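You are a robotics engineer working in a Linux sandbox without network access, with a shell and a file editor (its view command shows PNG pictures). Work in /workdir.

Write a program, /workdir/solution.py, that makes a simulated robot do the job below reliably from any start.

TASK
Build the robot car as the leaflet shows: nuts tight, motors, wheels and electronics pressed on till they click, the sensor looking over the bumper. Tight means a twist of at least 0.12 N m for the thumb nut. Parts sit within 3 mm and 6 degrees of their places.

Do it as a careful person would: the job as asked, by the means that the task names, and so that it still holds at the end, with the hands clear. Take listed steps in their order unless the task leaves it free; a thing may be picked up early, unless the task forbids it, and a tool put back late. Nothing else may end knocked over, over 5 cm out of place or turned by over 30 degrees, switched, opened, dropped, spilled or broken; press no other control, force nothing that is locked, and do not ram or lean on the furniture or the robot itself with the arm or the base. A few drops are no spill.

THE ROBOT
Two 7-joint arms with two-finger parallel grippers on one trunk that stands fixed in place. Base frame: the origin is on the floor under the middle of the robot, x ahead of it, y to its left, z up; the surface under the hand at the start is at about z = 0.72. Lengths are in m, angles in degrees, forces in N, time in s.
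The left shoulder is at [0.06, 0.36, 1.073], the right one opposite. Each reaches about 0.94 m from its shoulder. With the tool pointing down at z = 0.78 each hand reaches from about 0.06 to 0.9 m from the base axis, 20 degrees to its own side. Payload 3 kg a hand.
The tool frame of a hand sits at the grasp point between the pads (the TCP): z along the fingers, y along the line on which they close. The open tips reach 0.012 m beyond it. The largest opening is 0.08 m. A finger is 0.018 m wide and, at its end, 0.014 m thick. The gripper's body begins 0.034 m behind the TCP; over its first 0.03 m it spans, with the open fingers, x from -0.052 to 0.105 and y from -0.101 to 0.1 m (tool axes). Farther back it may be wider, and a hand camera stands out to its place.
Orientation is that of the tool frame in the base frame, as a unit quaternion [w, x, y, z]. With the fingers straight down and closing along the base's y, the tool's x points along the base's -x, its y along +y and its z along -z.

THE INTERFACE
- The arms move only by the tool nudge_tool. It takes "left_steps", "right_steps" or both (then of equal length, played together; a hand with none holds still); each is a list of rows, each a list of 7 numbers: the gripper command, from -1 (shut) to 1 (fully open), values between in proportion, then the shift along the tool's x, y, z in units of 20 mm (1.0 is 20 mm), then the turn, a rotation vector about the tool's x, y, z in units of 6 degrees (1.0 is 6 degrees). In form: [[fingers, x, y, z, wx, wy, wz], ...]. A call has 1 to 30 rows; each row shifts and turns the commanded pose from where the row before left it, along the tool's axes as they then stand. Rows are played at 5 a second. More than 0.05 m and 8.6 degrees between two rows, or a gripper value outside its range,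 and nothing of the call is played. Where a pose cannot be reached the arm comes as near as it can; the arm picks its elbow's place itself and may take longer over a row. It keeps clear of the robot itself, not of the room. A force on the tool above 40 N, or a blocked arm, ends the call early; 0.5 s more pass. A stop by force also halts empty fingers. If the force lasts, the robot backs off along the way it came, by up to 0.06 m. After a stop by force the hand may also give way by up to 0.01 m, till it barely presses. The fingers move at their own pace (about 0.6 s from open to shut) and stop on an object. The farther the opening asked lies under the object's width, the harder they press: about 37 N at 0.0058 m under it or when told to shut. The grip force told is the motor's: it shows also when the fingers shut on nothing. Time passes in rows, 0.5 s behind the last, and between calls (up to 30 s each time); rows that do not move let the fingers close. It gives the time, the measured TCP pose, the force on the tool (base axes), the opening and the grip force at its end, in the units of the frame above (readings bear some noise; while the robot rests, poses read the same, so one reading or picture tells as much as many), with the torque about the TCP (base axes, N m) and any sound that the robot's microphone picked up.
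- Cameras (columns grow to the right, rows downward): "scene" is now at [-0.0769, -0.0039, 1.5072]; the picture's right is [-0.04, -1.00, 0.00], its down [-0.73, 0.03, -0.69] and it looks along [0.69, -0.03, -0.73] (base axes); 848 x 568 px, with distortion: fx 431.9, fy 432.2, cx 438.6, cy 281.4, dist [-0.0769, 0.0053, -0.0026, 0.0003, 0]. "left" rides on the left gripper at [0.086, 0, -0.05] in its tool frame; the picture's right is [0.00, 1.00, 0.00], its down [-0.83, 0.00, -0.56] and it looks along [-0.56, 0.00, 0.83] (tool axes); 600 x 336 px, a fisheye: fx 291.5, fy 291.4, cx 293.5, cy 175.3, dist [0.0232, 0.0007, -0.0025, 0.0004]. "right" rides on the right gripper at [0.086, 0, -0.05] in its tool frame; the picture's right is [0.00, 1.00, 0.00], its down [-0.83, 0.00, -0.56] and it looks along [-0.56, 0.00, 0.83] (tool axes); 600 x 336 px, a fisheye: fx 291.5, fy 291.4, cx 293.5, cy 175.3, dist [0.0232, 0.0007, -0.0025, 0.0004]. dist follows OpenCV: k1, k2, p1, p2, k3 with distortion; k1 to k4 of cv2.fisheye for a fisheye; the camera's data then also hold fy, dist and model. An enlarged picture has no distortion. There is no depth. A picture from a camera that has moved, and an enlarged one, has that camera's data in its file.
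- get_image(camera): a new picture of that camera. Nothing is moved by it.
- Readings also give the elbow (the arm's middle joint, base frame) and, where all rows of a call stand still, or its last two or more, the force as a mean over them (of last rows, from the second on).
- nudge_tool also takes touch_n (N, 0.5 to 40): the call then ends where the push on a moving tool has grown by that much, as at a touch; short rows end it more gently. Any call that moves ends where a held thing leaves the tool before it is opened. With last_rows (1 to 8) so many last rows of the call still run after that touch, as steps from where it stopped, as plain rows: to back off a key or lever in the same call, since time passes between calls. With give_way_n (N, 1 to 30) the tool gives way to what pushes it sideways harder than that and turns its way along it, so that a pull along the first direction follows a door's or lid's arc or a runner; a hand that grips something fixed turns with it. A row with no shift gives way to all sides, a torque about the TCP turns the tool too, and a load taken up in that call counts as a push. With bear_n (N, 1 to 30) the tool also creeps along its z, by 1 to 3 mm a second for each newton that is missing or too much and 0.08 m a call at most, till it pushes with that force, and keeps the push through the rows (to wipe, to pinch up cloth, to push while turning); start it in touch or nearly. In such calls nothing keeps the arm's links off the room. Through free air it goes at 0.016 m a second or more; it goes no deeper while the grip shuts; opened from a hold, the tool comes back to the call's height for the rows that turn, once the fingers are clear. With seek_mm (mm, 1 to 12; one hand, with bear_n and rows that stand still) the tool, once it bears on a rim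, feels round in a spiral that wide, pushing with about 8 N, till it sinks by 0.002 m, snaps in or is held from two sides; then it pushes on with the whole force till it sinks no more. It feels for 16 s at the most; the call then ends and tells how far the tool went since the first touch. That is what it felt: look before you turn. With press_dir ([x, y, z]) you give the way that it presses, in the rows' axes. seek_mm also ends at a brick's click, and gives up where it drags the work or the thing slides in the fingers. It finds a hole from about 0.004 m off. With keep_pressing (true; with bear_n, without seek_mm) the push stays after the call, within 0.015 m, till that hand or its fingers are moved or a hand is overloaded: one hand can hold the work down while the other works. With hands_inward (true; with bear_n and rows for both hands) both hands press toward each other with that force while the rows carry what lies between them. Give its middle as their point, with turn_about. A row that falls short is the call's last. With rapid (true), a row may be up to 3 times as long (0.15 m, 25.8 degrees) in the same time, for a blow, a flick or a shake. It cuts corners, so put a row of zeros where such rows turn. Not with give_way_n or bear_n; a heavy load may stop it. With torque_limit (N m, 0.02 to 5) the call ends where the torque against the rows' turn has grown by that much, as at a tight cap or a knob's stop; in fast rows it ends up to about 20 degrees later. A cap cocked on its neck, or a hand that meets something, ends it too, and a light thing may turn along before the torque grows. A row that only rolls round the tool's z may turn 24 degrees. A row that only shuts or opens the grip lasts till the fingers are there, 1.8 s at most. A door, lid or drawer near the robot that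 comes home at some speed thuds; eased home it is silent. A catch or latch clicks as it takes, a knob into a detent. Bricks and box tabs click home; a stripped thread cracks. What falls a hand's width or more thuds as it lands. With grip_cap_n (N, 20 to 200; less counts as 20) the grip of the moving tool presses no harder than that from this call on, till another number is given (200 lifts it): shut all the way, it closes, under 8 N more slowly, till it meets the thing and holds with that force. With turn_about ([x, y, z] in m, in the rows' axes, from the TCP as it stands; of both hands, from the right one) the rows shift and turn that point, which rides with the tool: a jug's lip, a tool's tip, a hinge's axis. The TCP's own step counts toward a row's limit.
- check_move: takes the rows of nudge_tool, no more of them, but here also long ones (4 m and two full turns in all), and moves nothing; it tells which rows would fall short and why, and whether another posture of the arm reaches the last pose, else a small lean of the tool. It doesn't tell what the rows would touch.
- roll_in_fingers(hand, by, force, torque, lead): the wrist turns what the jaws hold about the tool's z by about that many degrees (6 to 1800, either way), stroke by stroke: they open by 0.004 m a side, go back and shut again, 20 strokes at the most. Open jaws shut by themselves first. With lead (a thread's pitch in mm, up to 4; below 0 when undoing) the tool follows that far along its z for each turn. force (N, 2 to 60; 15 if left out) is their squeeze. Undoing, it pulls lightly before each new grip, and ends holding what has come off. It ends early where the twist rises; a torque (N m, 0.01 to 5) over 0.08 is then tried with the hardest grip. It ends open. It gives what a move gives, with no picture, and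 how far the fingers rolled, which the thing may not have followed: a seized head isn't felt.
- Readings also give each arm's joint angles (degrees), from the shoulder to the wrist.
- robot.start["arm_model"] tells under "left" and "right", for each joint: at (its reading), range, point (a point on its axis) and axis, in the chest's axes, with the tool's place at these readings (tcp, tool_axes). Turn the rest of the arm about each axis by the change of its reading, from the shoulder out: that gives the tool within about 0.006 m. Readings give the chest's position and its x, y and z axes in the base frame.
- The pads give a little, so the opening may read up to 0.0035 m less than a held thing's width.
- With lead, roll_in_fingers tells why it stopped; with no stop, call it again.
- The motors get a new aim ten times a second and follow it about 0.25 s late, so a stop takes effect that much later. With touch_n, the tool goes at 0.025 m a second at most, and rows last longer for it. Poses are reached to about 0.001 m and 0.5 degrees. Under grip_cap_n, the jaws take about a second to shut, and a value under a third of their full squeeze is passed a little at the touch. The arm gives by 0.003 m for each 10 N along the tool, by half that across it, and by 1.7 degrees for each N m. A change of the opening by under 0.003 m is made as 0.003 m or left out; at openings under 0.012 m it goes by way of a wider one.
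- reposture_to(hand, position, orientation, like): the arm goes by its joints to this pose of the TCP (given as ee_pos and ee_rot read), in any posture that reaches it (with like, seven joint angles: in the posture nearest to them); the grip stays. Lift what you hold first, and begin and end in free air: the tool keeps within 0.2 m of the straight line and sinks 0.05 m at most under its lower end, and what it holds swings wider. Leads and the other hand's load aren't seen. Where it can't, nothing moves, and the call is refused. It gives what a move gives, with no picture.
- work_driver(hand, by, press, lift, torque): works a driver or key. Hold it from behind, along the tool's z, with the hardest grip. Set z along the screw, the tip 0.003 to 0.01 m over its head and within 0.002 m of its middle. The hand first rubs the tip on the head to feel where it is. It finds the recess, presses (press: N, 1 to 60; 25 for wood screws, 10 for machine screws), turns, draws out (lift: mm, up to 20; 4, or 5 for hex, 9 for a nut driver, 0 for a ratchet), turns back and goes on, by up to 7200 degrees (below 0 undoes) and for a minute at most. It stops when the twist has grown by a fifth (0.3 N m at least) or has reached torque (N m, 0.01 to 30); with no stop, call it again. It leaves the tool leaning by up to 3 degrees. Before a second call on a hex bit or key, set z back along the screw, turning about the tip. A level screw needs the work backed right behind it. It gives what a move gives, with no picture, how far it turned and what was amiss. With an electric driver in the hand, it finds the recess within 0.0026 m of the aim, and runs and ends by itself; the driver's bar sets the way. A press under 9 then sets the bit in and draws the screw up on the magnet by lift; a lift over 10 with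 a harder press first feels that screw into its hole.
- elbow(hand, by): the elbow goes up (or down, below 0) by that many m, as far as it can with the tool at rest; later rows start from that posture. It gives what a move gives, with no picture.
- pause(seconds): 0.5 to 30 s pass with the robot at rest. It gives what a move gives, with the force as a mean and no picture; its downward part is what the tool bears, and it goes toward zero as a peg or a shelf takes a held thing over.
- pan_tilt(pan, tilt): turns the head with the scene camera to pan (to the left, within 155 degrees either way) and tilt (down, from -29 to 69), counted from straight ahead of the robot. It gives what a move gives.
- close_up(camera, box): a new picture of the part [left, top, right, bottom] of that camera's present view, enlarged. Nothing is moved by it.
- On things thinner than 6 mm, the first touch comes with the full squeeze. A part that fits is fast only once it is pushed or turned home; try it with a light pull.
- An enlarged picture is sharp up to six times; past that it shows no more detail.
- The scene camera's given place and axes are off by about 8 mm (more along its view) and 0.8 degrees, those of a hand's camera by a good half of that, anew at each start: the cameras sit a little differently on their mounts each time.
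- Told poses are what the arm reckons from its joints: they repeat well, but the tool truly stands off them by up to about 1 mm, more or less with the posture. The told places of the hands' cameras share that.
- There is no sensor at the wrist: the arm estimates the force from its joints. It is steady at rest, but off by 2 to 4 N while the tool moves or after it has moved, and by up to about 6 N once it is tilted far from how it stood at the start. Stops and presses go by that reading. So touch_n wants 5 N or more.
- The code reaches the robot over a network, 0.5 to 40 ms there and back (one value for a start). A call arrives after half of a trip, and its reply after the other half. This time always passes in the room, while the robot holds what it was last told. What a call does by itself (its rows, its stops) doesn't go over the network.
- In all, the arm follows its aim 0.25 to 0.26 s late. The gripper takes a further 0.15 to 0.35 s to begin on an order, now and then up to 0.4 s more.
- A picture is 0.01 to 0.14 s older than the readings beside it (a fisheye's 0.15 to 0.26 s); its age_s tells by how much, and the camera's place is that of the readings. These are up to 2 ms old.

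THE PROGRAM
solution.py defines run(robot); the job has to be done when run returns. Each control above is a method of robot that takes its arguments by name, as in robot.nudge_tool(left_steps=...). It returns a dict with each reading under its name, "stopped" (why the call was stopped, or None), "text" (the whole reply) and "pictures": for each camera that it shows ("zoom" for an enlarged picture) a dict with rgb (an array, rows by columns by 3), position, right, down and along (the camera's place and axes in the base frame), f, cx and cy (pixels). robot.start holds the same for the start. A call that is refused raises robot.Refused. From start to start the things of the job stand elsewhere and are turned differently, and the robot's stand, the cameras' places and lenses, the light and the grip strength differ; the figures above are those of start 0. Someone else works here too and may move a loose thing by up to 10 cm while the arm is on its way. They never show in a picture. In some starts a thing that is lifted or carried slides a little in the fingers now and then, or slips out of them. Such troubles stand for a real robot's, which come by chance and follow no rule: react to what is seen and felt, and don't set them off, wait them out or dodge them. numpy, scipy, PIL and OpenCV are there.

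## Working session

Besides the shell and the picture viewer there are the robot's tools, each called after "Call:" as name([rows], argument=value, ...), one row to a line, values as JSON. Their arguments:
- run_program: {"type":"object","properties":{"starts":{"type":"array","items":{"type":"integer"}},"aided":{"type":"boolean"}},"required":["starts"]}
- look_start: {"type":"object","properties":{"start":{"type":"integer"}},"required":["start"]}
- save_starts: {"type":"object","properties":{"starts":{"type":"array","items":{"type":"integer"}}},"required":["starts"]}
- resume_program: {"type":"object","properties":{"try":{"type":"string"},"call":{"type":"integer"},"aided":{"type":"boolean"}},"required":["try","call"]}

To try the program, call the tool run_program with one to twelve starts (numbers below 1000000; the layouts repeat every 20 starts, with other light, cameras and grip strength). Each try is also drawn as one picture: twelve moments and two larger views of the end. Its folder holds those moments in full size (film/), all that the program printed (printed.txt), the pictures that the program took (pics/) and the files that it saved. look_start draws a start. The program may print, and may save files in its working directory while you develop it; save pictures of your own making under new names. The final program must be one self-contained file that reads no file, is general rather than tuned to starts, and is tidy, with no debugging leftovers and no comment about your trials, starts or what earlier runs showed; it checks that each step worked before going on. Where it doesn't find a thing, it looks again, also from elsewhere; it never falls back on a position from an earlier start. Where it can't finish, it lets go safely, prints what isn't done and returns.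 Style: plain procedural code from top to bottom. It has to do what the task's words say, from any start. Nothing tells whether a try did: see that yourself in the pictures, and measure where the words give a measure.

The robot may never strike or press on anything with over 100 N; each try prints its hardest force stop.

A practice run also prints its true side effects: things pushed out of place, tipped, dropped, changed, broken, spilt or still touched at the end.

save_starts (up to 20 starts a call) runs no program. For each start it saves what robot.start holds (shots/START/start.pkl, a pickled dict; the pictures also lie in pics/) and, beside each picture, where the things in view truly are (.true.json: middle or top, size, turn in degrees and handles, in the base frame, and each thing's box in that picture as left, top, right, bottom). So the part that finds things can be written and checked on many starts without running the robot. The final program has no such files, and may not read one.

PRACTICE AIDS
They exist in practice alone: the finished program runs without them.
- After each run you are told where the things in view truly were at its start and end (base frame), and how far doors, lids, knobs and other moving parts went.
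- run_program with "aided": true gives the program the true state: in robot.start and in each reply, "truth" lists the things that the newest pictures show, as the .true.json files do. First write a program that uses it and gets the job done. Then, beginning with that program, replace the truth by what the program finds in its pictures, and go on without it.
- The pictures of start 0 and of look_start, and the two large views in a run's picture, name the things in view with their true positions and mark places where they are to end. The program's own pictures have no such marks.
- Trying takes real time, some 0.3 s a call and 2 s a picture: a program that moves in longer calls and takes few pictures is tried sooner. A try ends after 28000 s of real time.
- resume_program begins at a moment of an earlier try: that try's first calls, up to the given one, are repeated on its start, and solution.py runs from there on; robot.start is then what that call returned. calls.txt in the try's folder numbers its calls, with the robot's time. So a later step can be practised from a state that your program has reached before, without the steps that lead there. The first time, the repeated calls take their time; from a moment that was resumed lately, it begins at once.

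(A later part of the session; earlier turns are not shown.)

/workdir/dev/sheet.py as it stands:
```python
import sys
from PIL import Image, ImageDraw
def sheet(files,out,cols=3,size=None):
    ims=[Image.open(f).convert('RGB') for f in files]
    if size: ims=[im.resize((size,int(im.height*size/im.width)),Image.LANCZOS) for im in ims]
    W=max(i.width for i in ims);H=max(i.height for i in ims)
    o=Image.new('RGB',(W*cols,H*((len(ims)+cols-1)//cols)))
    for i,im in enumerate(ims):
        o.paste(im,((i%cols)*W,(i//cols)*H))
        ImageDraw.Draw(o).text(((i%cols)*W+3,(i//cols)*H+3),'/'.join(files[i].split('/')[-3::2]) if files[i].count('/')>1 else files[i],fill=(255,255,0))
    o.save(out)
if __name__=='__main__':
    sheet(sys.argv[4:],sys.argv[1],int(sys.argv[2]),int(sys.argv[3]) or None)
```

Call:
run_program(starts=[8])

```text
start 8: the program ran to its end; ended at 118 s after 128 calls; force stops 0; side effects: none; picture: runs/005_start8/film.png
truly, at the start (base frame, m): battery pack middle [0.522, 0.195, 0.749], turned -90.0 degrees; bumper bar middle [0.377, 0.165, 0.747], turned -90.0 degrees; upper deck middle [0.445, -0.328, 0.749], turned -90.0 degrees; deck spacer middle [0.522, 0.115, 0.753], turned -90.0 degrees; deck spacer middle [0.492, 0.07, 0.753], turned -90.0 degrees; deck spacer middle [0.462, 0.115, 0.753], turned -90.0 degrees; deck spacer middle [0.432, 0.07, 0.753], turned -90.0 degrees; red banded motor middle [0.612, 0.125, 0.751], turned -90.0 degrees; car wheel middle [0.611, 0.208, 0.773], turned -180.0 degrees; blue banded motor middle [0.612, -0.245, 0.751], turned -90.0 degrees; car wheel middle [0.611, -0.328, 0.773], turned 0.0 degrees; thumb nut middle [0.385, 0.018, 0.745], turned -90.0 degrees; thumb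 nut middle [0.385, -0.034, 0.745], turned -90.0 degrees; thumb nut middle [0.385, -0.086, 0.745], turned -90.0 degrees; thumb nut middle [0.385, -0.138, 0.745], turned -90.0 degrees; control board middle [0.502, -0.23, 0.752], turned -90.0 degrees
truly, at the end (base frame, m): battery pack middle [0.522, 0.195, 0.749], turned -90.0 degrees; bumper bar middle [0.377, 0.165, 0.747], turned -90.0 degrees; upper deck middle [0.445, -0.328, 0.749], turned -90.0 degrees; deck spacer middle [0.522, 0.115, 0.753], turned -90.0 degrees; deck spacer middle [0.492, 0.07, 0.753], turned -90.0 degrees; deck spacer middle [0.462, 0.115, 0.753], turned -90.0 degrees; deck spacer middle [0.432, 0.07, 0.753], turned -90.0 degrees; red banded motor middle [0.612, 0.125, 0.751], turned -90.0 degrees; car wheel middle [0.611, 0.208, 0.773], turned -180.0 degrees; blue banded motor middle [0.612, -0.245, 0.751], turned -90.0 degrees; car wheel middle [0.611, -0.328, 0.773], turned 0.0 degrees; thumb nut middle [0.385, 0.018, 0.745], turned -90.0 degrees; thumb nut middle [0.385, -0.034, 0.745], turned -90.0 degrees; thumb nut middle [0.385, -0.086, 0.745], turned -90.0 degrees; thumb nut middle [0.385, -0.138, 0.745], turned -90.0 degrees; control board middle [0.502, -0.23, 0.752], turned -90.0 degrees
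.4 [ 0.4825 -0.103   0.9301] [9.2, 3.6, 22.0, 137.7, -2.0, 39.0, -12.3] real 32.74088501930237
ch_90_0_0_0.26 56.2 617.4 [ 0.5249 -0.1208  0.9296] [4.9, 8.1, 22.3, 132.1, -4.7, 40.4, -59.4] real 34.904452323913574
ch_90_20_0_0.26 58.3 617.4 [ 0.5254 -0.0607  0.9406] [16.7, 17.9, 21.9, 114.7, -24.5, 63.9, -37.6] real 36.57174563407898
ch_-45_0_0_0.26 63.2 617.4 [ 0.4817 -0.0179  0.9302] [27.1, 10.6, 12.0, 127.9, -3.2, 41.7, 85.9] real 39.674320936203
ch_-90_0_0_0.26 66.1 617.4 [0.5251 0.001  0.9295] [67.9, 19.9, -31.2, 117.9, 14.0, 45.7, 118.5] real 41.61817455291748
ch_-90_20_0_0.26 68.2 617.4 [ 0.5253 -0.0596  0.9411] [56.8, 9.5, -26.4, 131.0, 38.1, 35.7, 90.7] real 43.473042011260986
ch_0_0_0_0.26 72.1 617.4 [ 0.4647 -0.0601  0.9299] [56.7, 5.1, -20.2, 135.7, 3.2, 39.8, 34.3] real 45.877453088760376
ch_0_0_0_0.26 78.5 617.4 [ 0.463  -0.0602  0.9301] [22.5, 17.6, 24.4, 119.4, -10.1, 44.9, 53.2] real 49.99463200569153
ch_0_0_0_0.2 80.5 617.4 [ 0.4985 -0.0597  0.8804] [23.1, 26.4, 21.3, 114.5, -14.0, 41.6, 52.7] real 51.93182826042175
ch_0_20_0_0.26 82.8 617.4 [ 0.5242 -0.0599  0.9405] [17.4, 32.7, 25.7, 93.7, -0.8, 71.5, 41.5] real 53.83459687232971
ch_0_34_0_0.26 84.8 617.4 [ 0.5668 -0.0597  0.9351] [18.1, 49.7, 24.9, 66.9, 2.2, 93.3, 39.0] real 55.59263372421265
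ch_0_-15_0_0.3 87.7 617.4 [ 0.3939 -0.0604  0.935 ] [30.5, 7.3, 22.4, 134.5, -28.2, 32.6, 75.4] real 58.165502309799194
ch_0_10_20_0.26 90.4 617.4 [ 0.4918 -0.0033  0.9275] [7.8, 14.9, 28.7, 126.3, 23.9, 39.0, 18.7] real 60.08135628700256
ch_0_10_-20_0.26 93.2 617.4 [ 0.493  -0.1164  0.9285] [36.3, 40.2, 17.6, 80.0, -15.6, 83.9, 55.0] real 62.322304010391235
ch_45_0_0_0.26 96.2 617.4 [ 0.482  -0.1026  0.93  ] [35.9, 23.1, 12.6, 109.5, -6.9, 47.9, 97.5] real 64.34829378128052
ch_90_0_0_0.26 98.9 617.4 [ 0.5256 -0.1203  0.9297] [81.1, 37.4, -41.8, 97.2, 29.0, 56.8, 118.7] real 66.5261378288269
ch_90_20_0_0.26 101.0 617.4 [ 0.5247 -0.0599  0.9402] [74.9, 22.4, -36.5, 116.9, 45.9, 39.8, 97.5] real 68.23794031143188
ch_-45_0_0_0.26 105.9 617.4 [ 0.4824 -0.0178  0.9305] [68.0, 15.5, -26.9, 122.5, 10.7, 44.2, -10.8] real 71.48669481277466
ch_-90_0_0_0.26 108.7 617.4 [5.250e-01 8.000e-04 9.295e-01] [57.3, 18.0, -20.2, 118.3, 8.5, 45.0, -57.9] real 73.43286228179932
ch_-90_20_0_0.26 110.9 617.4 [ 0.5242 -0.0593  0.9408] [65.4, 31.3, -23.2, 95.4, -2.7, 69.3, -45.0] real 75.58906555175781
ch_0_0_0_0.26 114.9 617.4 [ 0.4652 -0.0604  0.9296] [78.3, 19.6, -33.3, 118.7, 14.7, 46.0, 36.0] real 78.20524835586548
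```

```bash
cd /workdir; cat runs/005_start8/printed.txt | sed 's/array//g'
```

```text
arrive (([-0.5, -0.9, -0.3]), ([-0.11,  0.  ,  0.  ]), [-0.9, -0.4, 1.4])
pause (([-0.1, -0.7,  0.3]), ([0., 0., 0.]), [-0.5, -0.9, 1.5])
pause (([-0.1, -0.7,  0.3]), ([0., 0., 0.]), [-0.5, -1.1, 1.5])
pause (([-0.1, -0.7,  0.3]), ([0., 0., 0.]), [-0.6, -1.0, 1.5])
zero row (([-0.1, -0.7,  0.3]), ([0., 0., 0.]), [-0.6, -1.0, 1.5])
zero row (([-0.1, -0.7,  0.3]), ([0., 0., 0.]), [-0.5, -1.0, 1.5])
again (([-0.3,  0.3,  0.1]), ([0., 0., 0.]), [-1.0, -0.9, 1.3])
again (([-0.3,  0.2,  0.1]), ([0., 0., 0.]), [-1.0, -1.0, 1.3])
again (([ 1. ,  0.2, -0.8]), ([0., 0., 0.]), [-1.6, 0.6, 3.1])
x -0.2mm (([ 0.9,  0.2, -0.7]), ([0., 0., 0.]), [-1.6, 0.7, 3.0])
x -0.2mm (([-0.3,  0.3, -0.8]), ([0., 0., 0.]), [0.2, 0.3, 2.7])
x -0.2mm (([-0.3,  0.3, -0.7]), ([0., 0., 0.]), [0.1, 0.3, 2.5])
x -0.2mm (([-0.3,  0.3, -0.8]), ([0., 0., 0.]), [0.1, 0.2, 2.6])
x -0.2mm (([-0.3,  0.3, -0.7]), ([0., 0., 0.]), [0.2, 0.3, 2.6])
x -0.2mm (([-0.3,  0.3, -0.8]), ([0., 0., 0.]), [0.2, 0.3, 2.6])
x +0.2mm (([-0.3,  0.3, -0.7]), ([0., 0., 0.]), [0.1, 0.2, 2.7])
x +0.2mm (([-0.3,  0.3, -0.7]), ([0., 0., 0.]), [0.1, 0.3, 2.7])
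x +0.2mm (([-0.3,  0.3, -0.7]), ([0., 0., 0.]), [0.1, 0.2, 2.7])
x +0.2mm (([-0.3,  0.3, -0.7]), ([0., 0., 0.]), [0.2, 0.2, 2.7])
x +0.2mm (([-0.3,  0.3, -0.7]), ([0., 0., 0.]), [0.1, 0.3, 2.7])
x +0.2mm (([ 0.8,  0.1, -0.6]), ([0., 0., 0.]), [-0.9, 0.3, 2.5])
rx 0.12 (([ 0.8,  0.1, -0.7]), ([0., 0., 0.]), [-0.8, 0.4, 2.6])
rx 0.12 (([ 0.8,  0.1, -0.7]), ([0., 0., 0.]), [-0.9, 0.3, 2.5])
rx 0.12 (([ 0.9,  0.3, -0.5]), ([-0.46,  0.  ,  0.  ]), [-0.7, -0.2, 2.9])
rx 0.12 (([ 0.8,  0.2, -0.7]), ([-0.46,  0.  ,  0.  ]), [-0.8, -0.2, 2.9])
rz 0.12 (([ 0.8,  0.2, -0.7]), ([-0.46,  0.  ,  0.  ]), [-0.7, -0.1, 2.9])
rz 0.12 (([ 0.8,  0.2, -0.7]), ([-0.46,  0.  ,  0.  ]), [-0.8, -0.2, 2.9])
rz 0.12 (([ 0.8,  0.3, -0.7]), ([-0.46,  0.  , -0.46]), [-0.7, -0.6, 3.3])
rz 0.12 (([ 0.8,  0.2, -0.7]), ([-0.46,  0.  , -0.46]), [-0.8, -0.7, 3.2])
move [0, 0, -0.04] (([-0.5, -0.2,  0.2]), ([0.  , 0.  , 0.11]), [-0.3, -0.3, 2.4])
  pause (([-0.6, -0.3,  0.3]), ([0., 0., 0.]), [-0.5, -0.3, 2.6])
  again (([ 0.6, -0.4,  0. ]), ([0., 0., 0.]), [-0.8, -0.4, 4.7])
move [0, 0.05, 0] (([-0.2,  0.2, -0.1]), ([-0.11,  0.  ,  0.  ]), [-1.9, 0.1, 4.0])
  pause (([-0.5,  0.4, -0.1]), ([0., 0., 0.]), [-1.4, 1.0, 3.6])
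  again (([0.5, 0.5, 0.2]), ([0., 0., 0.]), [-1.6, 0.5, 3.3])
move [0.05, 0, 0] (([-0.1, -0.7,  0.1]), ([0.  , 0.11, 0.  ]), [-2.1, -0.4, 4.9])
  pause (([-0.1, -0.7, -0.3]), ([0., 0., 0.]), [-0.9, -0.3, 3.6])
  again (([-0.3,  0.5, -0.2]), ([0., 0., 0.]), [-0.3, -0.7, 3.7])
move [0, 0, 0.04] (([ 0.4, -0.4,  0.5]), ([0., 0., 0.]), [0.9, 1.0, 2.0])
  pause (([ 0.1, -0.3,  0.5]), ([0., 0., 0.]), [0.8, 0.8, 1.8])
  again (([ 0.1, -0.3,  0.5]), ([0., 0., 0.]), [0.7, 0.7, 1.7])
ch_0_0_0_0.26 36.3 617.4 [ 0.4643 -0.0597  0.9293] [23.8, 4.9, 12.7, 135.9, -1.7, 39.3, 37.8] real 19.105525255203247
ch_0_0_0_0.2 38.2 617.4 [ 0.4987 -0.0604  0.8804] [23.1, 14.7, 11.0, 131.3, -4.9, 34.3, 37.8] real 20.909682273864746
ch_0_20_0_0.26 40.3 617.4 [ 0.5247 -0.0599  0.9403] [17.8, 19.6, 13.0, 110.6, 6.2, 67.5, 27.2] real 22.601147651672363
ch_0_34_0_0.26 42.3 617.4 [ 0.5673 -0.0594  0.9353] [15.9, 35.3, 12.4, 87.5, 8.1, 88.5, 25.7] real 24.17024254798889
ch_0_-15_0_0.3 45.3 617.4 [ 0.3931 -0.0601  0.9348] [23.8, -7.3, 19.2, 153.2, -19.9, 23.7, 60.6] real 26.45356798171997
ch_0_10_20_0.26 47.8 617.4 [ 0.4922 -0.0039  0.9271] [26.1, 24.5, 17.8, 105.7, -15.9, 72.9, 49.6] real 28.388896703720093
ch_0_10_-20_0.26 50.5 617.4 [ 0.492  -0.1159  0.9281] [4.2, 5.3, 20.2, 136.2, 30.6, 43.4, 2.9] real 30.638614654541016
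ch_45_0_0_0.26 53.4 617.4 [ 0.4825 -0.103   0.9301] [9.2, 3.6, 22.0, 137.7, -2.0, 39.0, -12.3] real 32.74088501930237
ch_90_0_0_0.26 56.2 617.4 [ 0.5249 -0.1208  0.9296] [4.9, 8.1, 22.3, 132.1, -4.7, 40.4, -59.4] real 34.904452323913574
ch_90_20_0_0.26 58.3 617.4 [ 0.5254 -0.0607  0.9406] [16.7, 17.9, 21.9, 114.7, -24.5, 63.9, -37.6] real 36.57174563407898
ch_-45_0_0_0.26 63.2 617.4 [ 0.4817 -0.0179  0.9302] [27.1, 10.6, 12.0, 127.9, -3.2, 41.7, 85.9] real 39.674320936203
ch_-90_0_0_0.26 66.1 617.4 [0.5251 0.001  0.9295] [67.9, 19.9, -31.2, 117.9, 14.0, 45.7, 118.5] real 41.61817455291748
ch_-90_20_0_0.26 68.2 617.4 [ 0.5253 -0.0596  0.9411] [56.8, 9.5, -26.4, 131.0, 38.1, 35.7, 90.7] real 43.473042011260986
ch_0_0_0_0.26 72.1 617.4 [ 0.4647 -0.0601  0.9299] [56.7, 5.1, -20.2, 135.7, 3.2, 39.8, 34.3] real 45.877453088760376
ch_0_0_0_0.26 78.5 617.4 [ 0.463  -0.0602  0.9301] [22.5, 17.6, 24.4, 119.4, -10.1, 44.9, 53.2] real 49.99463200569153
ch_0_0_0_0.2 80.5 617.4 [ 0.4985 -0.0597  0.8804] [23.1, 26.4, 21.3, 114.5, -14.0, 41.6, 52.7] real 51.93182826042175
ch_0_20_0_0.26 82.8 617.4 [ 0.5242 -0.0599  0.9405] [17.4, 32.7, 25.7, 93.7, -0.8, 71.5, 41.5] real 53.83459687232971
ch_0_34_0_0.26 84.8 617.4 [ 0.5668 -0.0597  0.9351] [18.1, 49.7, 24.9, 66.9, 2.2, 93.3, 39.0] real 55.59263372421265
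ch_0_-15_0_0.3 87.7 617.4 [ 0.3939 -0.0604  0.935 ] [30.5, 7.3, 22.4, 134.5, -28.2, 32.6, 75.4] real 58.165502309799194
ch_0_10_20_0.26 90.4 617.4 [ 0.4918 -0.0033  0.9275] [7.8, 14.9, 28.7, 126.3, 23.9, 39.0, 18.7] real 60.08135628700256
ch_0_10_-20_0.26 93.2 617.4 [ 0.493  -0.1164  0.9285] [36.3, 40.2, 17.6, 80.0, -15.6, 83.9, 55.0] real 62.322304010391235
ch_45_0_0_0.26 96.2 617.4 [ 0.482  -0.1026  0.93  ] [35.9, 23.1, 12.6, 109.5, -6.9, 47.9, 97.5] real 64.34829378128052
ch_90_0_0_0.26 98.9 617.4 [ 0.5256 -0.1203  0.9297] [81.1, 37.4, -41.8, 97.2, 29.0, 56.8, 118.7] real 66.5261378288269
ch_90_20_0_0.26 101.0 617.4 [ 0.5247 -0.0599  0.9402] [74.9, 22.4, -36.5, 116.9, 45.9, 39.8, 97.5] real 68.23794031143188
ch_-45_0_0_0.26 105.9 617.4 [ 0.4824 -0.0178  0.9305] [68.0, 15.5, -26.9, 122.5, 10.7, 44.2, -10.8] real 71.48669481277466
ch_-90_0_0_0.26 108.7 617.4 [5.250e-01 8.000e-04 9.295e-01] [57.3, 18.0, -20.2, 118.3, 8.5, 45.0, -57.9] real 73.43286228179932
ch_-90_20_0_0.26 110.9 617.4 [ 0.5242 -0.0593  0.9408] [65.4, 31.3, -23.2, 95.4, -2.7, 69.3, -45.0] real 75.58906555175781
ch_0_0_0_0.26 114.9 617.4 [ 0.4652 -0.0604  0.9296] [78.3, 19.6, -33.3, 118.7, 14.7, 46.0, 36.0] real 78.20524835586548
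```

```bash
cd /workdir/runs/005_start8/pics; Z=($(ls *zoom.png)); python3 /workdir/dev/sheet.py /tmp/a.png 3 0 ${Z[1]} ${Z[3]} ${Z[4]} ${Z[8]} ${Z[9]} ${Z[11]}; cat ${Z[0]/png/json}; ls ..
```

```text
{"position": [0.3783, -0.0593, 0.9797], "right": [0.0005, 1.0, 0.0002], "down": [0.8269, -0.0006, 0.5623], "along": [0.5623, -0.0001, -0.8269], "f": 617.4, "cx": 301.1, "cy": 301.8, "age_s": 0.175}calls.txt
film
film.png
log.pkl
pics
printed.txt
solution.py
```

View /tmp/a.png

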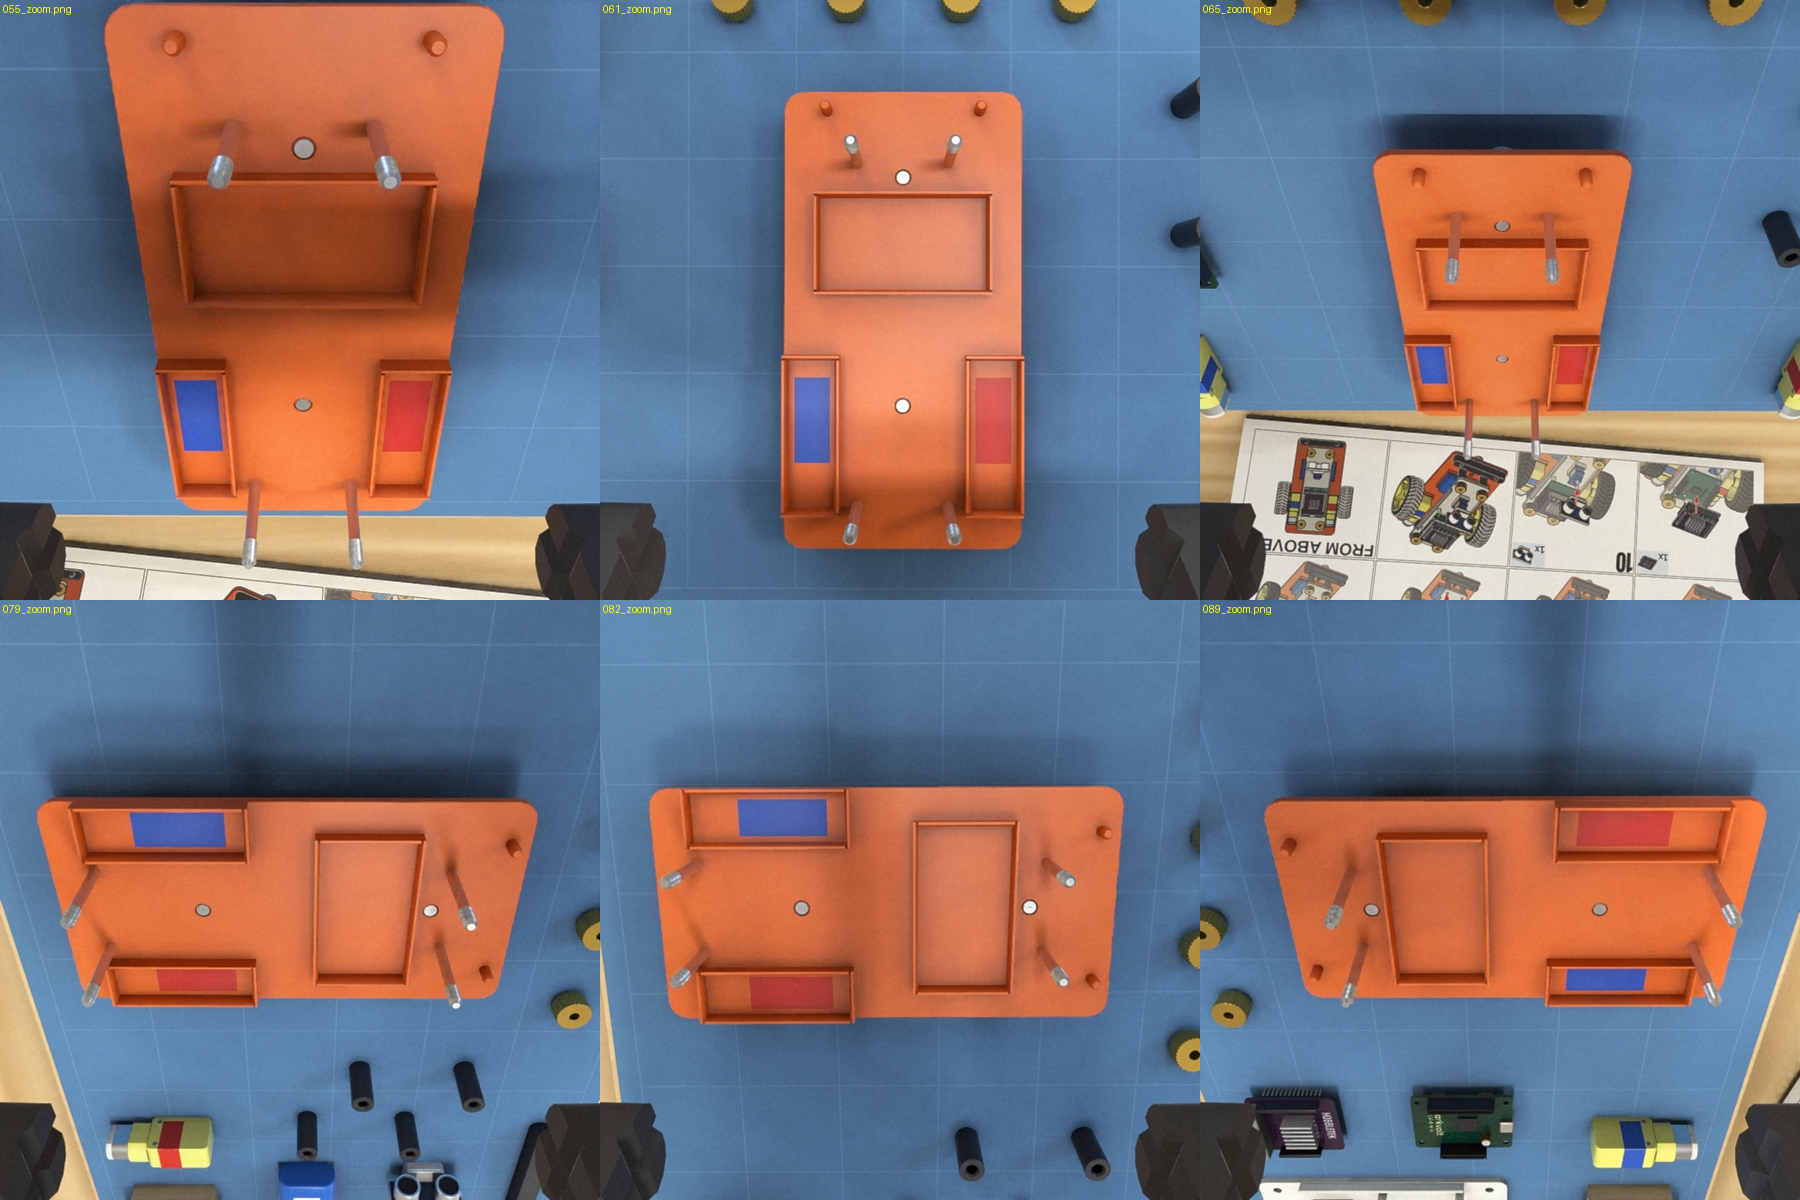

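```bash
cd /workdir; cat > dev/vis.py <<'EOF'
import numpy as np, cv2, pickle
from scipy.spatial import ConvexHull
from scipy.spatial.transform import Rotation as Rot
from scipy.optimize import least_squares

def T(p=(0,0,0),rv=(0,0,0)):
    M=np.eye(4); M[:3,:3]=Rot.from_rotvec(rv,degrees=True).as_matrix(); M[:3,3]=p; return M
def T6(v): return T(v[:3],v[3:6])
def v6(M): return np.r_[M[:3,3],Rot.from_matrix(M[:3,:3]).as_rotvec(degrees=True)]
def app(M,P): return np.asarray(P,float)@M[:3,:3].T+M[:3,3]
inv=np.linalg.inv

def outline(u0,u1,v0,v1,r=0.0,n=6):
    if r<=0: return np.array([[u0,v0],[u1,v0],[u1,v1],[u0,v1]],float)
    out=[]
    for k,(cu,cv) in enumerate(((u1-r,v1-r),(u0+r,v1-r),(u0+r,v0+r),(u1-r,v0+r))):
        a=np.radians(90*k+np.linspace(0,90,n+1))
        out+=list(np.c_[cu+r*np.cos(a),cv+r*np.sin(a)])
    return np.array(out)
def circle(u,v,r,n=28):
    a=np.arange(n)*2*np.pi/n
    return np.c_[u+r*np.cos(a),v+r*np.sin(a)]
def lift(P,axis,h):
    return np.insert(P,axis,h,axis=1)
def box(x0,x1,y0,y1,z0,z1,r=0.0,axis=2):
    lim=[(x0,x1),(y0,y1),(z0,z1)]; h=lim.pop(axis)
    P=outline(*lim[0],*lim[1],r)
    return np.r_[lift(P,axis,h[0]),lift(P,axis,h[1])]
def rod(u,v,prof,axis=2):
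    return np.vstack([lift(circle(u,v,r),axis,h) for h,r in prof])
def cyl(u,v,r,h0,h1,axis=2): return rod(u,v,[(h0,r),(h1,r)],axis)

def compile_model(items):
    """items: (kind, verts). kind 's' solid with creases, 'o' silhouette only, 'h' hides only, 'd' closed flat outline with normal"""
    V=[];E=[];solids=[];off=0
    for k,it in enumerate(items):
        kind,P=it[0],it[1]
        if kind=='d':
            n=np.array(it[2],float)
            for i in range(len(P)): E.append((off+i,off+(i+1)%len(P),*n,*n,1,k))
        else:
            H=ConvexHull(P); eq=H.equations
            solids.append(np.unique(np.round(eq,6),axis=0))
            if kind!='h':
                for i,(s,nb) in enumerate(zip(H.simplices,H.neighbors)):
                    for j in range(3):
                        m=nb[j]; c=eq[i,:3]@eq[m,:3]
                        if m>i and c<0.99995:
                            a,b=np.delete(s,j)
                            E.append((off+a,off+b,*eq[i,:3],*eq[m,:3],kind=='s' and c<0.6,k))
        V.append(P); off+=len(P)
    E=np.array(E,float)
    return dict(V=np.vstack(V),a=E[:,0].astype(int),b=E[:,1].astype(int),n1=E[:,2:5],n2=E[:,5:8],sharp=E[:,8]>0,item=E[:,9].astype(int),solids=solids)
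def hidden(solids,eye,P,margin=0.25):
    D=P-eye; L=np.linalg.norm(D,axis=1); out=np.zeros(len(P),bool)
    for eq in solids:
        s=eq[:,:3]@eye+eq[:,3]+0.05; den=D@eq[:,:3].T
        with np.errstate(divide='ignore',invalid='ignore'):
            t=-s/den
        t0=np.where(den<0,t,-np.inf).max(1); t1=np.where(den>0,t,np.inf).min(1)
        out|=(t0<t1)&(t0*L<L-margin)&(t1>0)
    return out
def project(v,Pc):
    return np.c_[v['cx']+v['f']*Pc[:,0]/Pc[:,2],v['cy']+v['f']*Pc[:,1]/Pc[:,2]]
def samples(m,M,v,gap=5.0,others=()):
    """M: model -> camera. returns a,b,t, normal"""
    eye=inv(M)[:3,3]; A=m['V'][m['a']];B=m['V'][m['b']]
    f1=((eye-A)*m['n1']).sum(1)>0; f2=((eye-A)*m['n2']).sum(1)>0
    ac,bc=app(M,A),app(M,B)
    ok=((f1!=f2)|(f1&f2&m['sharp']))&(ac[:,2]>10)&(bc[:,2]>10)
    idx=np.nonzero(ok)[0]
    ua,ub=project(v,ac[idx]),project(v,bc[idx]); L=np.linalg.norm(ub-ua,axis=1)
    c=np.r_[0,np.cumsum(L)]; s=np.arange(gap/2,c[-1],gap); j=np.searchsorted(c,s)-1
    t=(s-c[j])/L[j]; e=idx[j]
    P=A[e]+(B[e]-A[e])*t[:,None]; d=(ub-ua)[j]/L[j,None]; n=np.c_[-d[:,1],d[:,0]]
    u=project(v,app(M,P)); H,W=v['img'].shape[:2]
    keep=(u[:,0]>4)&(u[:,0]<W-5)&(u[:,1]>4)&(u[:,1]<H-5)
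    keep[keep]=~hidden(m['solids'],eye,P[keep])
    for sol,Mo in others:
        Mi=inv(Mo); keep[keep]=~hidden(sol,Mi[:3,3],app(Mi@M,P[keep]))
    return dict(e=e[keep],t=t[keep],P=P[keep],u=u[keep],n=n[keep],sil=(f1!=f2)[e[keep]])
def prep(rgb):
    x=np.sqrt(rgb.astype(np.float32)/255+0.01)*255
    return cv2.GaussianBlur(x,(0,0),0.7)
def search(img,u,n,r,ridge=False):
    s=np.arange(-r-1,r+1.01,0.5); d=np.c_[n[:,1],-n[:,0]]; prof=0
    for o in (-1.5,0,1.5):
        Q=(u+o*d)[:,None,:]+s[None,:,None]*n[:,None,:]
        prof=prof+cv2.remap(img,Q[...,0].astype(np.float32),Q[...,1].astype(np.float32),cv2.INTER_LINEAR,borderMode=cv2.BORDER_REPLICATE)/3
    if ridge: 
        y=prof.sum(2); g=np.maximum(2*y[:,2:-2]-y[:,4:]-y[:,:-4],0)
    else: g=np.linalg.norm(prof[:,4:]-prof[:,:-4],axis=2)
    s=s[2:-2]
    peak=(g[:,1:-1]>=g[:,:-2])&(g[:,1:-1]>g[:,2:])
    sc=np.where(peak,np.sqrt(g[:,1:-1])*np.exp(-0.5*(s[1:-1]/(0.7*r))**2),0)
    j=sc.argmax(1)+1; i=np.arange(len(u))
    a,b,c=g[i,j-1],g[i,j],g[i,j+1]
    off=s[j]+0.25*(a-c)/np.minimum(a-2*b+c,-1e-6)
    return np.where(sc.max(1)>0,off,0),np.where(sc.max(1)>0,b,0)
def view_of(pic):
    M=np.eye(4); M[:3,:3]=Rot.from_matrix(np.c_[pic['right'],pic['down'],pic['along']]).as_matrix(); M[:3,3]=np.array(pic['position'])*1000
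    return dict(T=M,f=pic['f'],cx=pic['cx'],cy=pic['cy'],rgb=pic['rgb'],img=prep(pic['rgb']))
def draw(v,us,scale=1,crop=None,col=((0,255,0),(255,0,255),(255,255,0),(0,255,255)),gain=1):
    im=cv2.resize((255*(v['rgb']/255.)**(1/gain)).astype(np.uint8),None,fx=scale,fy=scale,interpolation=cv2.INTER_CUBIC)
    for k,u in enumerate(us):
        for x,y in u: 
            x,y=int(round((x+.5)*scale-.5)),int(round((y+.5)*scale-.5))
            if 0<=x<im.shape[1] and 0<=y<im.shape[0]:
                if scale>=2: cv2.circle(im,(x,y),1,col[k%4],-1)
                else: im[y,x]=col[k%4]
    return im
def save(ims,path,cols=3):
    H=max(i.shape[0] for i in ims);W=max(i.shape[1] for i in ims)
    o=np.zeros((H*((len(ims)+cols-1)//cols),W*min(cols,len(ims)),3),np.uint8)
    for k,i in enumerate(ims): o[(k//cols)*H:(k//cols)*H+i.shape[0],(k%cols)*W:(k%cols)*W+i.shape[1]]=i
    cv2.imwrite(path,o[...,::-1])
def ortho(v,Tc,M,u0,u1,v0,v1,res=5,axis=2,h=0,grid=10,gain=1):
    """orthographic picture of the plane axis=h in the frame M; columns = first remaining axis, rows = second (upwards)"""
    U,W=np.meshgrid(np.arange(u0,u1,1/res),np.arange(v1,v0,-1/res))
    P=lift(np.c_[U.ravel(),W.ravel()],axis,h)
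    q=project(v,app(inv(Tc)@M,P)).astype(np.float32)
    im=cv2.remap(v['rgb'],q[:,0].reshape(U.shape),q[:,1].reshape(U.shape),cv2.INTER_CUBIC)
    im=(255*(im/255.)**(1/gain)).astype(np.uint8)
    o=im.copy()
    for x in np.arange(np.ceil(u0/grid)*grid,u1,grid):
        cv2.line(o,(int(round((x-u0)*res)),0),(int(round((x-u0)*res)),9999),(0,255,0),1)
    for y in np.arange(np.ceil(v0/grid)*grid,v1,grid):
        cv2.line(o,(0,int(round((v1-y)*res))),(9999,int(round((v1-y)*res))),(0,255,0),1)
    im=cv2.addWeighted(im,.75,o,.25,0)
    for x in np.arange(np.ceil(u0/grid)*grid,u1,grid): cv2.putText(im,'%g'%x,(int((x-u0)*res)+1,10),0,.35,(255,255,0))
    for y in np.arange(np.ceil(v0/grid)*grid,v1,grid): cv2.putText(im,'%g'%y,(0,int((v1-y)*res)-1),0,.35,(255,255,0))
    return im
EOF
cat > dev/cal1.py <<'EOF'
import sys; sys.path.insert(0,'/workdir/dev')
from vis import *
np.set_printoptions(precision=2,suppress=True,linewidth=200)
log=pickle.load(open('/workdir/runs/005_start8/log.pkl','rb'))
# blob centres: red patch, blue patch, two screws -> first hand-eye
def blobs(v):
    rgb=v['rgb'].astype(float); R,G,B=rgb.transpose(2,0,1)
    org=((R>1.5*B)&(R>1.35*G)).astype(np.uint8)
    n,l,st,c=cv2.connectedComponentsWithStats(org); k=1+st[1:,4].argmax()
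    hull=cv2.convexHull(cv2.findNonZero((l==k).astype(np.uint8))); m=np.zeros_like(org); cv2.fillConvexPoly(m,hull,1)
    out=[]
    for mask in ((R>2.3*G)&(B>0.8*G),(B>1.6*G)&(B>1.6*R)):
        n,l,st,c=cv2.connectedComponentsWithStats((mask&(m>0)).astype(np.uint8)); k=1+st[1:,4].argmax(); out.append(c[k])
    return np.array(out)
for hand in ('right','left'):
    vs=[view_of(l['pic']) for l in log if l['hand']==hand]
    ob=[blobs(v) for v in vs]
    def res(x):
        P=x[6:].reshape(2,3)
        return np.concatenate([(project(v,app(inv(v['T']@T6(x)),P))-o).ravel() for v,o in zip(vs,ob)])
    r=least_squares(res,np.r_[np.zeros(6),560,-25,765,560,-95,765],loss='soft_l1')
    print(hand,r.x,np.abs(r.fun).mean())
    if hand=='right':
        M=T((0,-60,0))
        save([ortho(vs[3],vs[3]['T']@T6(r.x),M,400,640,-70,70,6,h=r.x[8])],'/tmp/a.png')
EOF
python3 dev/cal1.py
```

```text
right [ -0.1   -1.72  -8.58  -0.06  -0.01   0.08 574.38 -20.29 767.45 574.05 -98.6  767.52] 0.665559328205492
left [  4.18  -3.31 -16.93  -0.62   0.07  -0.48 574.14 -20.56 767.49 575.15 -99.14 767.97] 0.4925885598501308
```

View /tmp/a.png

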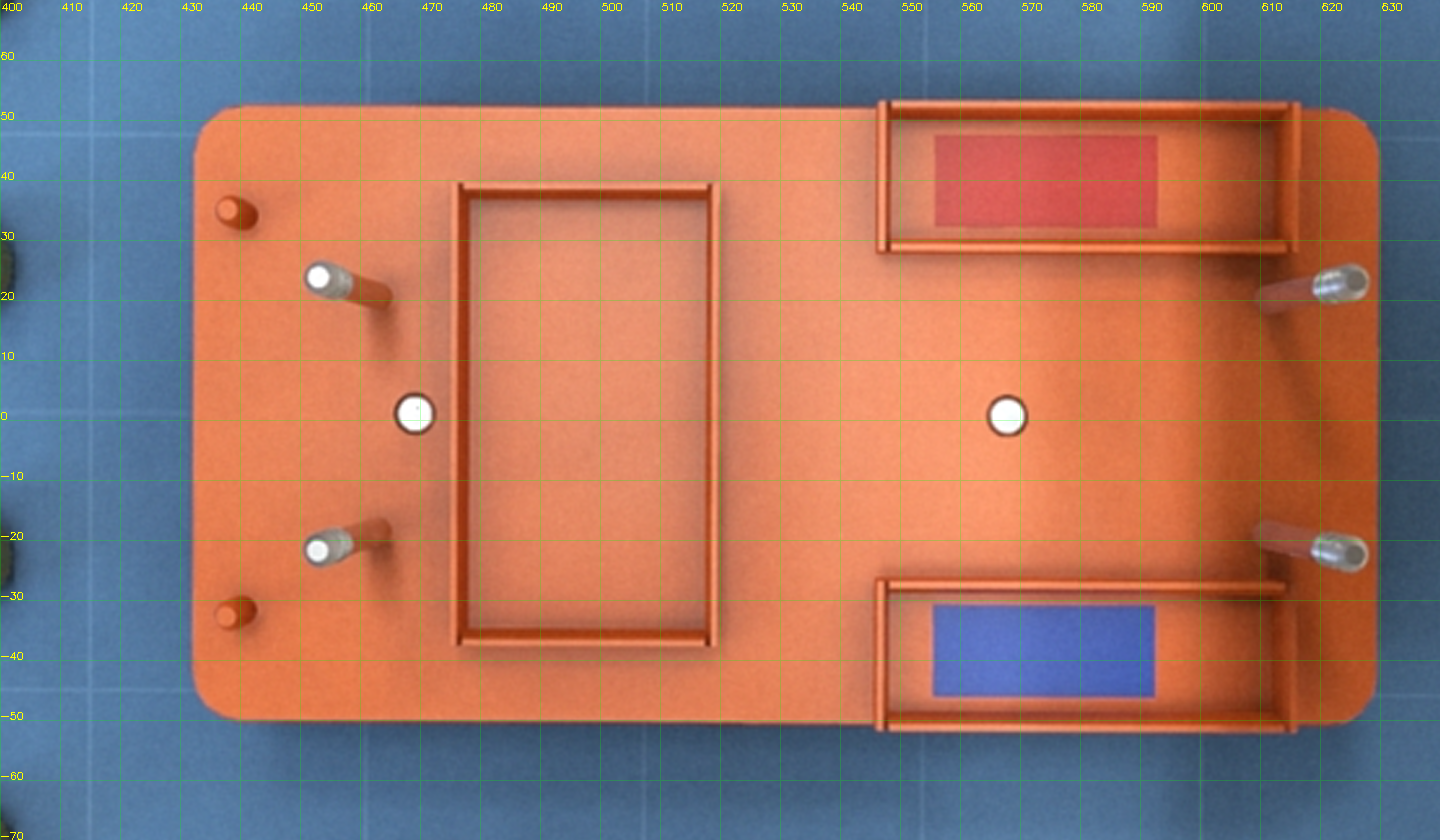

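```bash
cd /workdir; cat > dev/cal2.py <<'EOF'
import sys; sys.path.insert(0,'/workdir/dev')
from vis import *
np.set_printoptions(precision=2,suppress=True,linewidth=200)
log=pickle.load(open('/workdir/runs/005_start8/log.pkl','rb'))
UP=(0,0,1)
def ring(x,y,r,z): return ('d',lift(circle(x,y,r),2,z),UP)
def patch(x0,x1,y0,y1,z): return ('d',lift(outline(x0,x1,y0,y1),2,z),UP)
D=dict(x0=-99,x1=99,w=51,r=9,th=3,px0=25,px1=62,py0=31.5,py1=47,s1=-61,s2=37,sr=3.2,sx0=-68.5,sx1=81,sy=20,sh=42,sR=2.6,pegx=-90.5,pegy=32.5,pegh=9,pegr=2.5,
  gz=-27,gx=-67,gy=0,mx0=15,mx1=84,my0=27,my1=51,mh=8,bx0=-55,bx1=-12,by=37.5,bh=7)
def chassis(d):
    g=type('G',(),d)
    it=[('s',box(g.x0,g.x1,-g.w,g.w,-g.th,0,g.r)),ring(g.s1,0,g.sr,0),ring(g.s2,0,g.sr,0)]
    for s in(1,-1):
        it.append(patch(g.px0,g.px1,s*g.py0,s*g.py1,0))
        for x in(g.sx0,g.sx1):
            it.append(('o',rod(x,s*g.sy,[(g.sh-12,g.sR),(g.sh-2.5,g.sR),(g.sh,g.sR-1)])))
            it.append(('h',cyl(x,s*g.sy,2.4,0,g.sh-12)))
        it.append(('o',rod(g.pegx,s*g.pegy,[(0,g.pegr),(g.pegh-2,g.pegr),(g.pegh,g.pegr-1)])))
        y0,y1=sorted((s*g.my0,s*g.my1))
        for b in ((g.mx0,g.mx0+1.6,y0,y1),(g.mx1-1.6,g.mx1,y0,y1),(g.mx0,g.mx1,y0,y0+1.6),(g.mx0,g.mx1,y1-1.6,y1)): it.append(('o',box(*b,0,g.mh)))
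    for b in ((g.bx0,g.bx0+1.6,-g.by,g.by),(g.bx1-1.6,g.bx1,-g.by,g.by),(g.bx0,g.bx1,-g.by,-g.by+1.6),(g.bx0,g.bx1,g.by-1.6,g.by)): it.append(('o',box(*b,0,g.bh)))
    n=len(it)
    for i in range(-1,4): it.append(('d',np.array([[g.gx+50*i,g.gy-250,g.gz],[g.gx+50*i,g.gy+250,g.gz]]),UP))
    for i in range(-3,4): it.append(('d',np.array([[g.gx-50,g.gy+50*i,g.gz],[g.gx+150,g.gy+50*i,g.gz]]),UP))
    return it,n
if __name__=='__main__':
    X0=dict(right=[-0.1,-1.72,-8.58,-0.06,-0.01,0.08],left=[4.18,-3.31,-16.93,-0.62,0.07,-0.48])
    vs=[view_of(l['pic']) for l in log]
    M0=T((531,-59,767.5))
    Ms=[inv(v['T']@T6(X0[l['hand']]))@M0 for v,l in zip(vs,log)]
    D['gx']=-64; D['gy']=0
    fs=np.zeros(2); hand=[l['hand']=='left' for l in log]
    keys=[k for k in D if k not in('x0',)]
    for rad,dims in ((10,0),(8,0),(6,1),(6,1),(4,1),(3,1),(2,1),(2,1)):
        it,n=chassis(D); m=compile_model(it)
        dV=[]
        for k in keys:
            dV.append((np.vstack([i[1] for i in chassis({**D,k:D[k]+.01})[0]])-m['V'])/.01)
        dV=np.array(dV)
        N=len(keys)+6*len(vs)+2; H=np.zeros((N,N)); b=np.zeros(N); rs=[]
        for i,v in enumerate(vs):
            v['f']=log[i]['pic']['f']*(1+fs[int(hand[i])])
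            s=samples(m,Ms[i],v,4); gr=m['item'][s['e']]>=n
            off,g=search(v['img'],s['u'],s['n'],rad); o2,g2=search(v['img'],s['u'],s['n'],rad,True)
            off=np.where(gr,o2,off); g=np.where(gr,g2*2,g)
            w=np.clip(g/15,0,1)**2/(1+(off/(rad/4))**2)
            Pc=app(Ms[i],s['P']); z=Pc[:,2]; nn=s['n']
            dn=v['f']*np.c_[nn[:,0]/z,nn[:,1]/z,-(nn*Pc[:,:2]).sum(1)/z**2]
            dm=dn@Ms[i][:3,:3]
            J=np.zeros((len(z),N)); o=len(keys)+6*i
            J[:,o:o+3]=dm; J[:,o+3:o+6]=np.cross(s['P'],dm)*np.pi/180
            if dims:
                dP=dV[:,m['a'][s['e']]]*(1-s['t'])[None,:,None]+dV[:,m['b'][s['e']]]*s['t'][None,:,None]
                J[:,:len(keys)]=(dP*dm).sum(2).T
                if dims and rad<=4: J[:,-2+int(hand[i])]=(nn*Pc[:,:2]).sum(1)/z*v['f']/100
            H+=J.T@(J*w[:,None]); b+=J.T@(w*off); rs.append(np.sqrt((w*off**2).sum()/w.sum()))
            v['s']=s
        x=np.linalg.solve(H+np.eye(N)*0.5,b)
        for j,k in enumerate(keys): D[k]+=x[j]
        for i in range(len(vs)): Ms[i]=Ms[i]@T6(x[len(keys)+6*i:][:6])
        fs+=x[-2:]/100
        print(rad,np.mean(rs),fs*100)
    print({k:round(v,2) for k,v in D.items()})
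    pickle.dump((D,Ms,fs),open('/tmp/cal2.pkl','wb'))
    save([draw(vs[i],[vs[i]['s']['u']]) for i in (1,3,4,8,9,25)],'/tmp/a.png')
    for hd in (0,1):
        I=[i for i in range(len(vs)) if hand[i]==hd]
        tcp=np.array([[0,-43,99.]])
        def res(x): 
            out=[]
            for i in I:
                E=inv(T6(x[6:]))@vs[i]['T']@T6(x[:6])@Ms[i]
                e=v6(E); out.append(e*[1,1,1,3,3,3])
            return np.concatenate(out)
        r=least_squares(res,np.r_[np.zeros(6),531,-59,767,0,0,0]); print(r.x); 
        for i,e in zip(I,r.fun.reshape(-1,6)/[1,1,1,3,3,3]): print(log[i]['name'].ljust(20),e)
EOF
time python3 dev/cal2.py
```

```text
10 2.4228688579459208 [0. 0.]
8 1.8067337702997412 [0. 0.]
6 1.3381372570565104 [0. 0.]
6 1.1486680870153543 [0. 0.]
4 0.7907251271900637 [ 0.32 -0.03]
3 0.6135432388340323 [0.42 0.05]
2 0.43549390434462637 [0.48 0.22]
2 0.40350135862401715 [0.36 0.27]
{'x0': -99, 'x1': np.float64(93.74), 'w': np.float64(50.15), 'r': np.float64(8.51), 'th': np.float64(3.07), 'px0': np.float64(21.71), 'px1': np.float64(57.78), 'py0': np.float64(30.62), 'py1': np.float64(45.66), 's1': np.float64(-62.81), 's2': np.float64(33.47), 'sr': np.float64(2.59), 'sx0': np.float64(-68.91), 'sx1': np.float64(75.86), 'sy': np.float64(19.12), 'sh': np.float64(39.09), 'sR': np.float64(2.26), 'pegx': np.float64(-90.86), 'pegy': np.float64(32.05), 'pegh': np.float64(7.63), 'pegr': np.float64(2.4), 'gz': np.float64(-27.38), 'gx': np.float64(-66.02), 'gy': np.float64(-0.02), 'mx0': np.float64(12.17), 'mx1': np.float64(78.35), 'my0': np.float64(26.57), 'my1': np.float64(50.21), 'mh': np.float64(5.03), 'bx0': np.float64(-55.85), 'bx1': np.float64(-13.75), 'by': np.float64(36.64), 'bh': np.float64(4.61)}
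[  0.3   -0.55  -3.44   0.14  -0.08  -0.34 533.73 -59.17 767.8    0.01   0.09   0.21]
ch_0_0_0_0.26        [-0.17 -0.14  0.12 -0.03  0.06 -0.06]
ch_0_0_0_0.2         [-0.06  0.04  0.37 -0.06  0.01 -0.07]
ch_0_20_0_0.26       [-0.32 -0.02  0.36 -0.   -0.03 -0.02]
ch_0_34_0_0.26       [-0.    0.2   0.31  0.05  0.24 -0.  ]
ch_0_-15_0_0.3       [ 0.29 -0.23 -0.01 -0.09 -0.   -0.08]
ch_0_10_20_0.26      [ 0.17  0.11 -0.14 -0.1  -0.03  0.01]
ch_0_10_-20_0.26     [ 0.19 -0.18  0.18  0.03 -0.02 -0.  ]
ch_45_0_0_0.26       [ 0.14 -0.1   0.09 -0.05  0.02 -0.01]
ch_90_0_0_0.26       [ 0.13  0.08 -0.13  0.06  0.01  0.09]
ch_90_20_0_0.26      [-0.22 -0.03 -0.89  0.27 -0.07 -0.02]
ch_-45_0_0_0.26      [ 0.08  0.04  0.08 -0.04  0.11 -0.02]
ch_-90_0_0_0.26      [ 0.06  0.24 -0.08  0.04 -0.4   0.35]
ch_-90_20_0_0.26     [-0.05 -0.11 -0.5  -0.09  0.04 -0.12]
ch_0_0_0_0.26        [-0.23  0.1   0.25  0.    0.06 -0.06]
[  5.15  -0.9  -10.55  -0.09  -0.11   0.38 533.93 -60.03 767.36   0.14   0.12  -0.33]
ch_0_0_0_0.26        [-0.08 -0.22  0.3  -0.03  0.1  -0.  ]
ch_0_0_0_0.2         [-0.09  0.17  0.65 -0.04  0.01  0.01]
ch_0_20_0_0.26       [-0.18 -0.05 -0.03  0.08 -0.01  0.01]
ch_0_34_0_0.26       [-0.4  -0.25  0.09 -0.05 -0.16  0.01]
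ch_0_-15_0_0.3       [-0.09 -0.17  0.13  0.12  0.04  0.01]
ch_0_10_20_0.26      [ 0.09  0.06  0.35 -0.14 -0.02 -0.05]
ch_0_10_-20_0.26     [ 0.35  0.19 -0.57  0.04  0.03 -0.03]
ch_45_0_0_0.26       [-0.09 -0.13 -0.58  0.01 -0.12 -0.09]
ch_90_0_0_0.26       [-0.19 -0.3  -0.07 -0.19 -0.2  -0.18]
ch_90_20_0_0.26      [ 0.11  0.39 -2.48  0.26  0.26  0.33]
ch_-45_0_0_0.26      [ 0.21  0.28  0.68  0.07  0.19 -0.08]
ch_-90_0_0_0.26      [ 0.29  0.18  0.53 -0.09 -0.21  0.06]
ch_-90_20_0_0.26     [ 0.06  0.03  0.64 -0.03  0.   -0.  ]
ch_0_0_0_0.26        [ 0.   -0.19  0.35 -0.03  0.09  0.  ]
real	0m18.426s
user	0m35.118s
sys	0m0.483s
```

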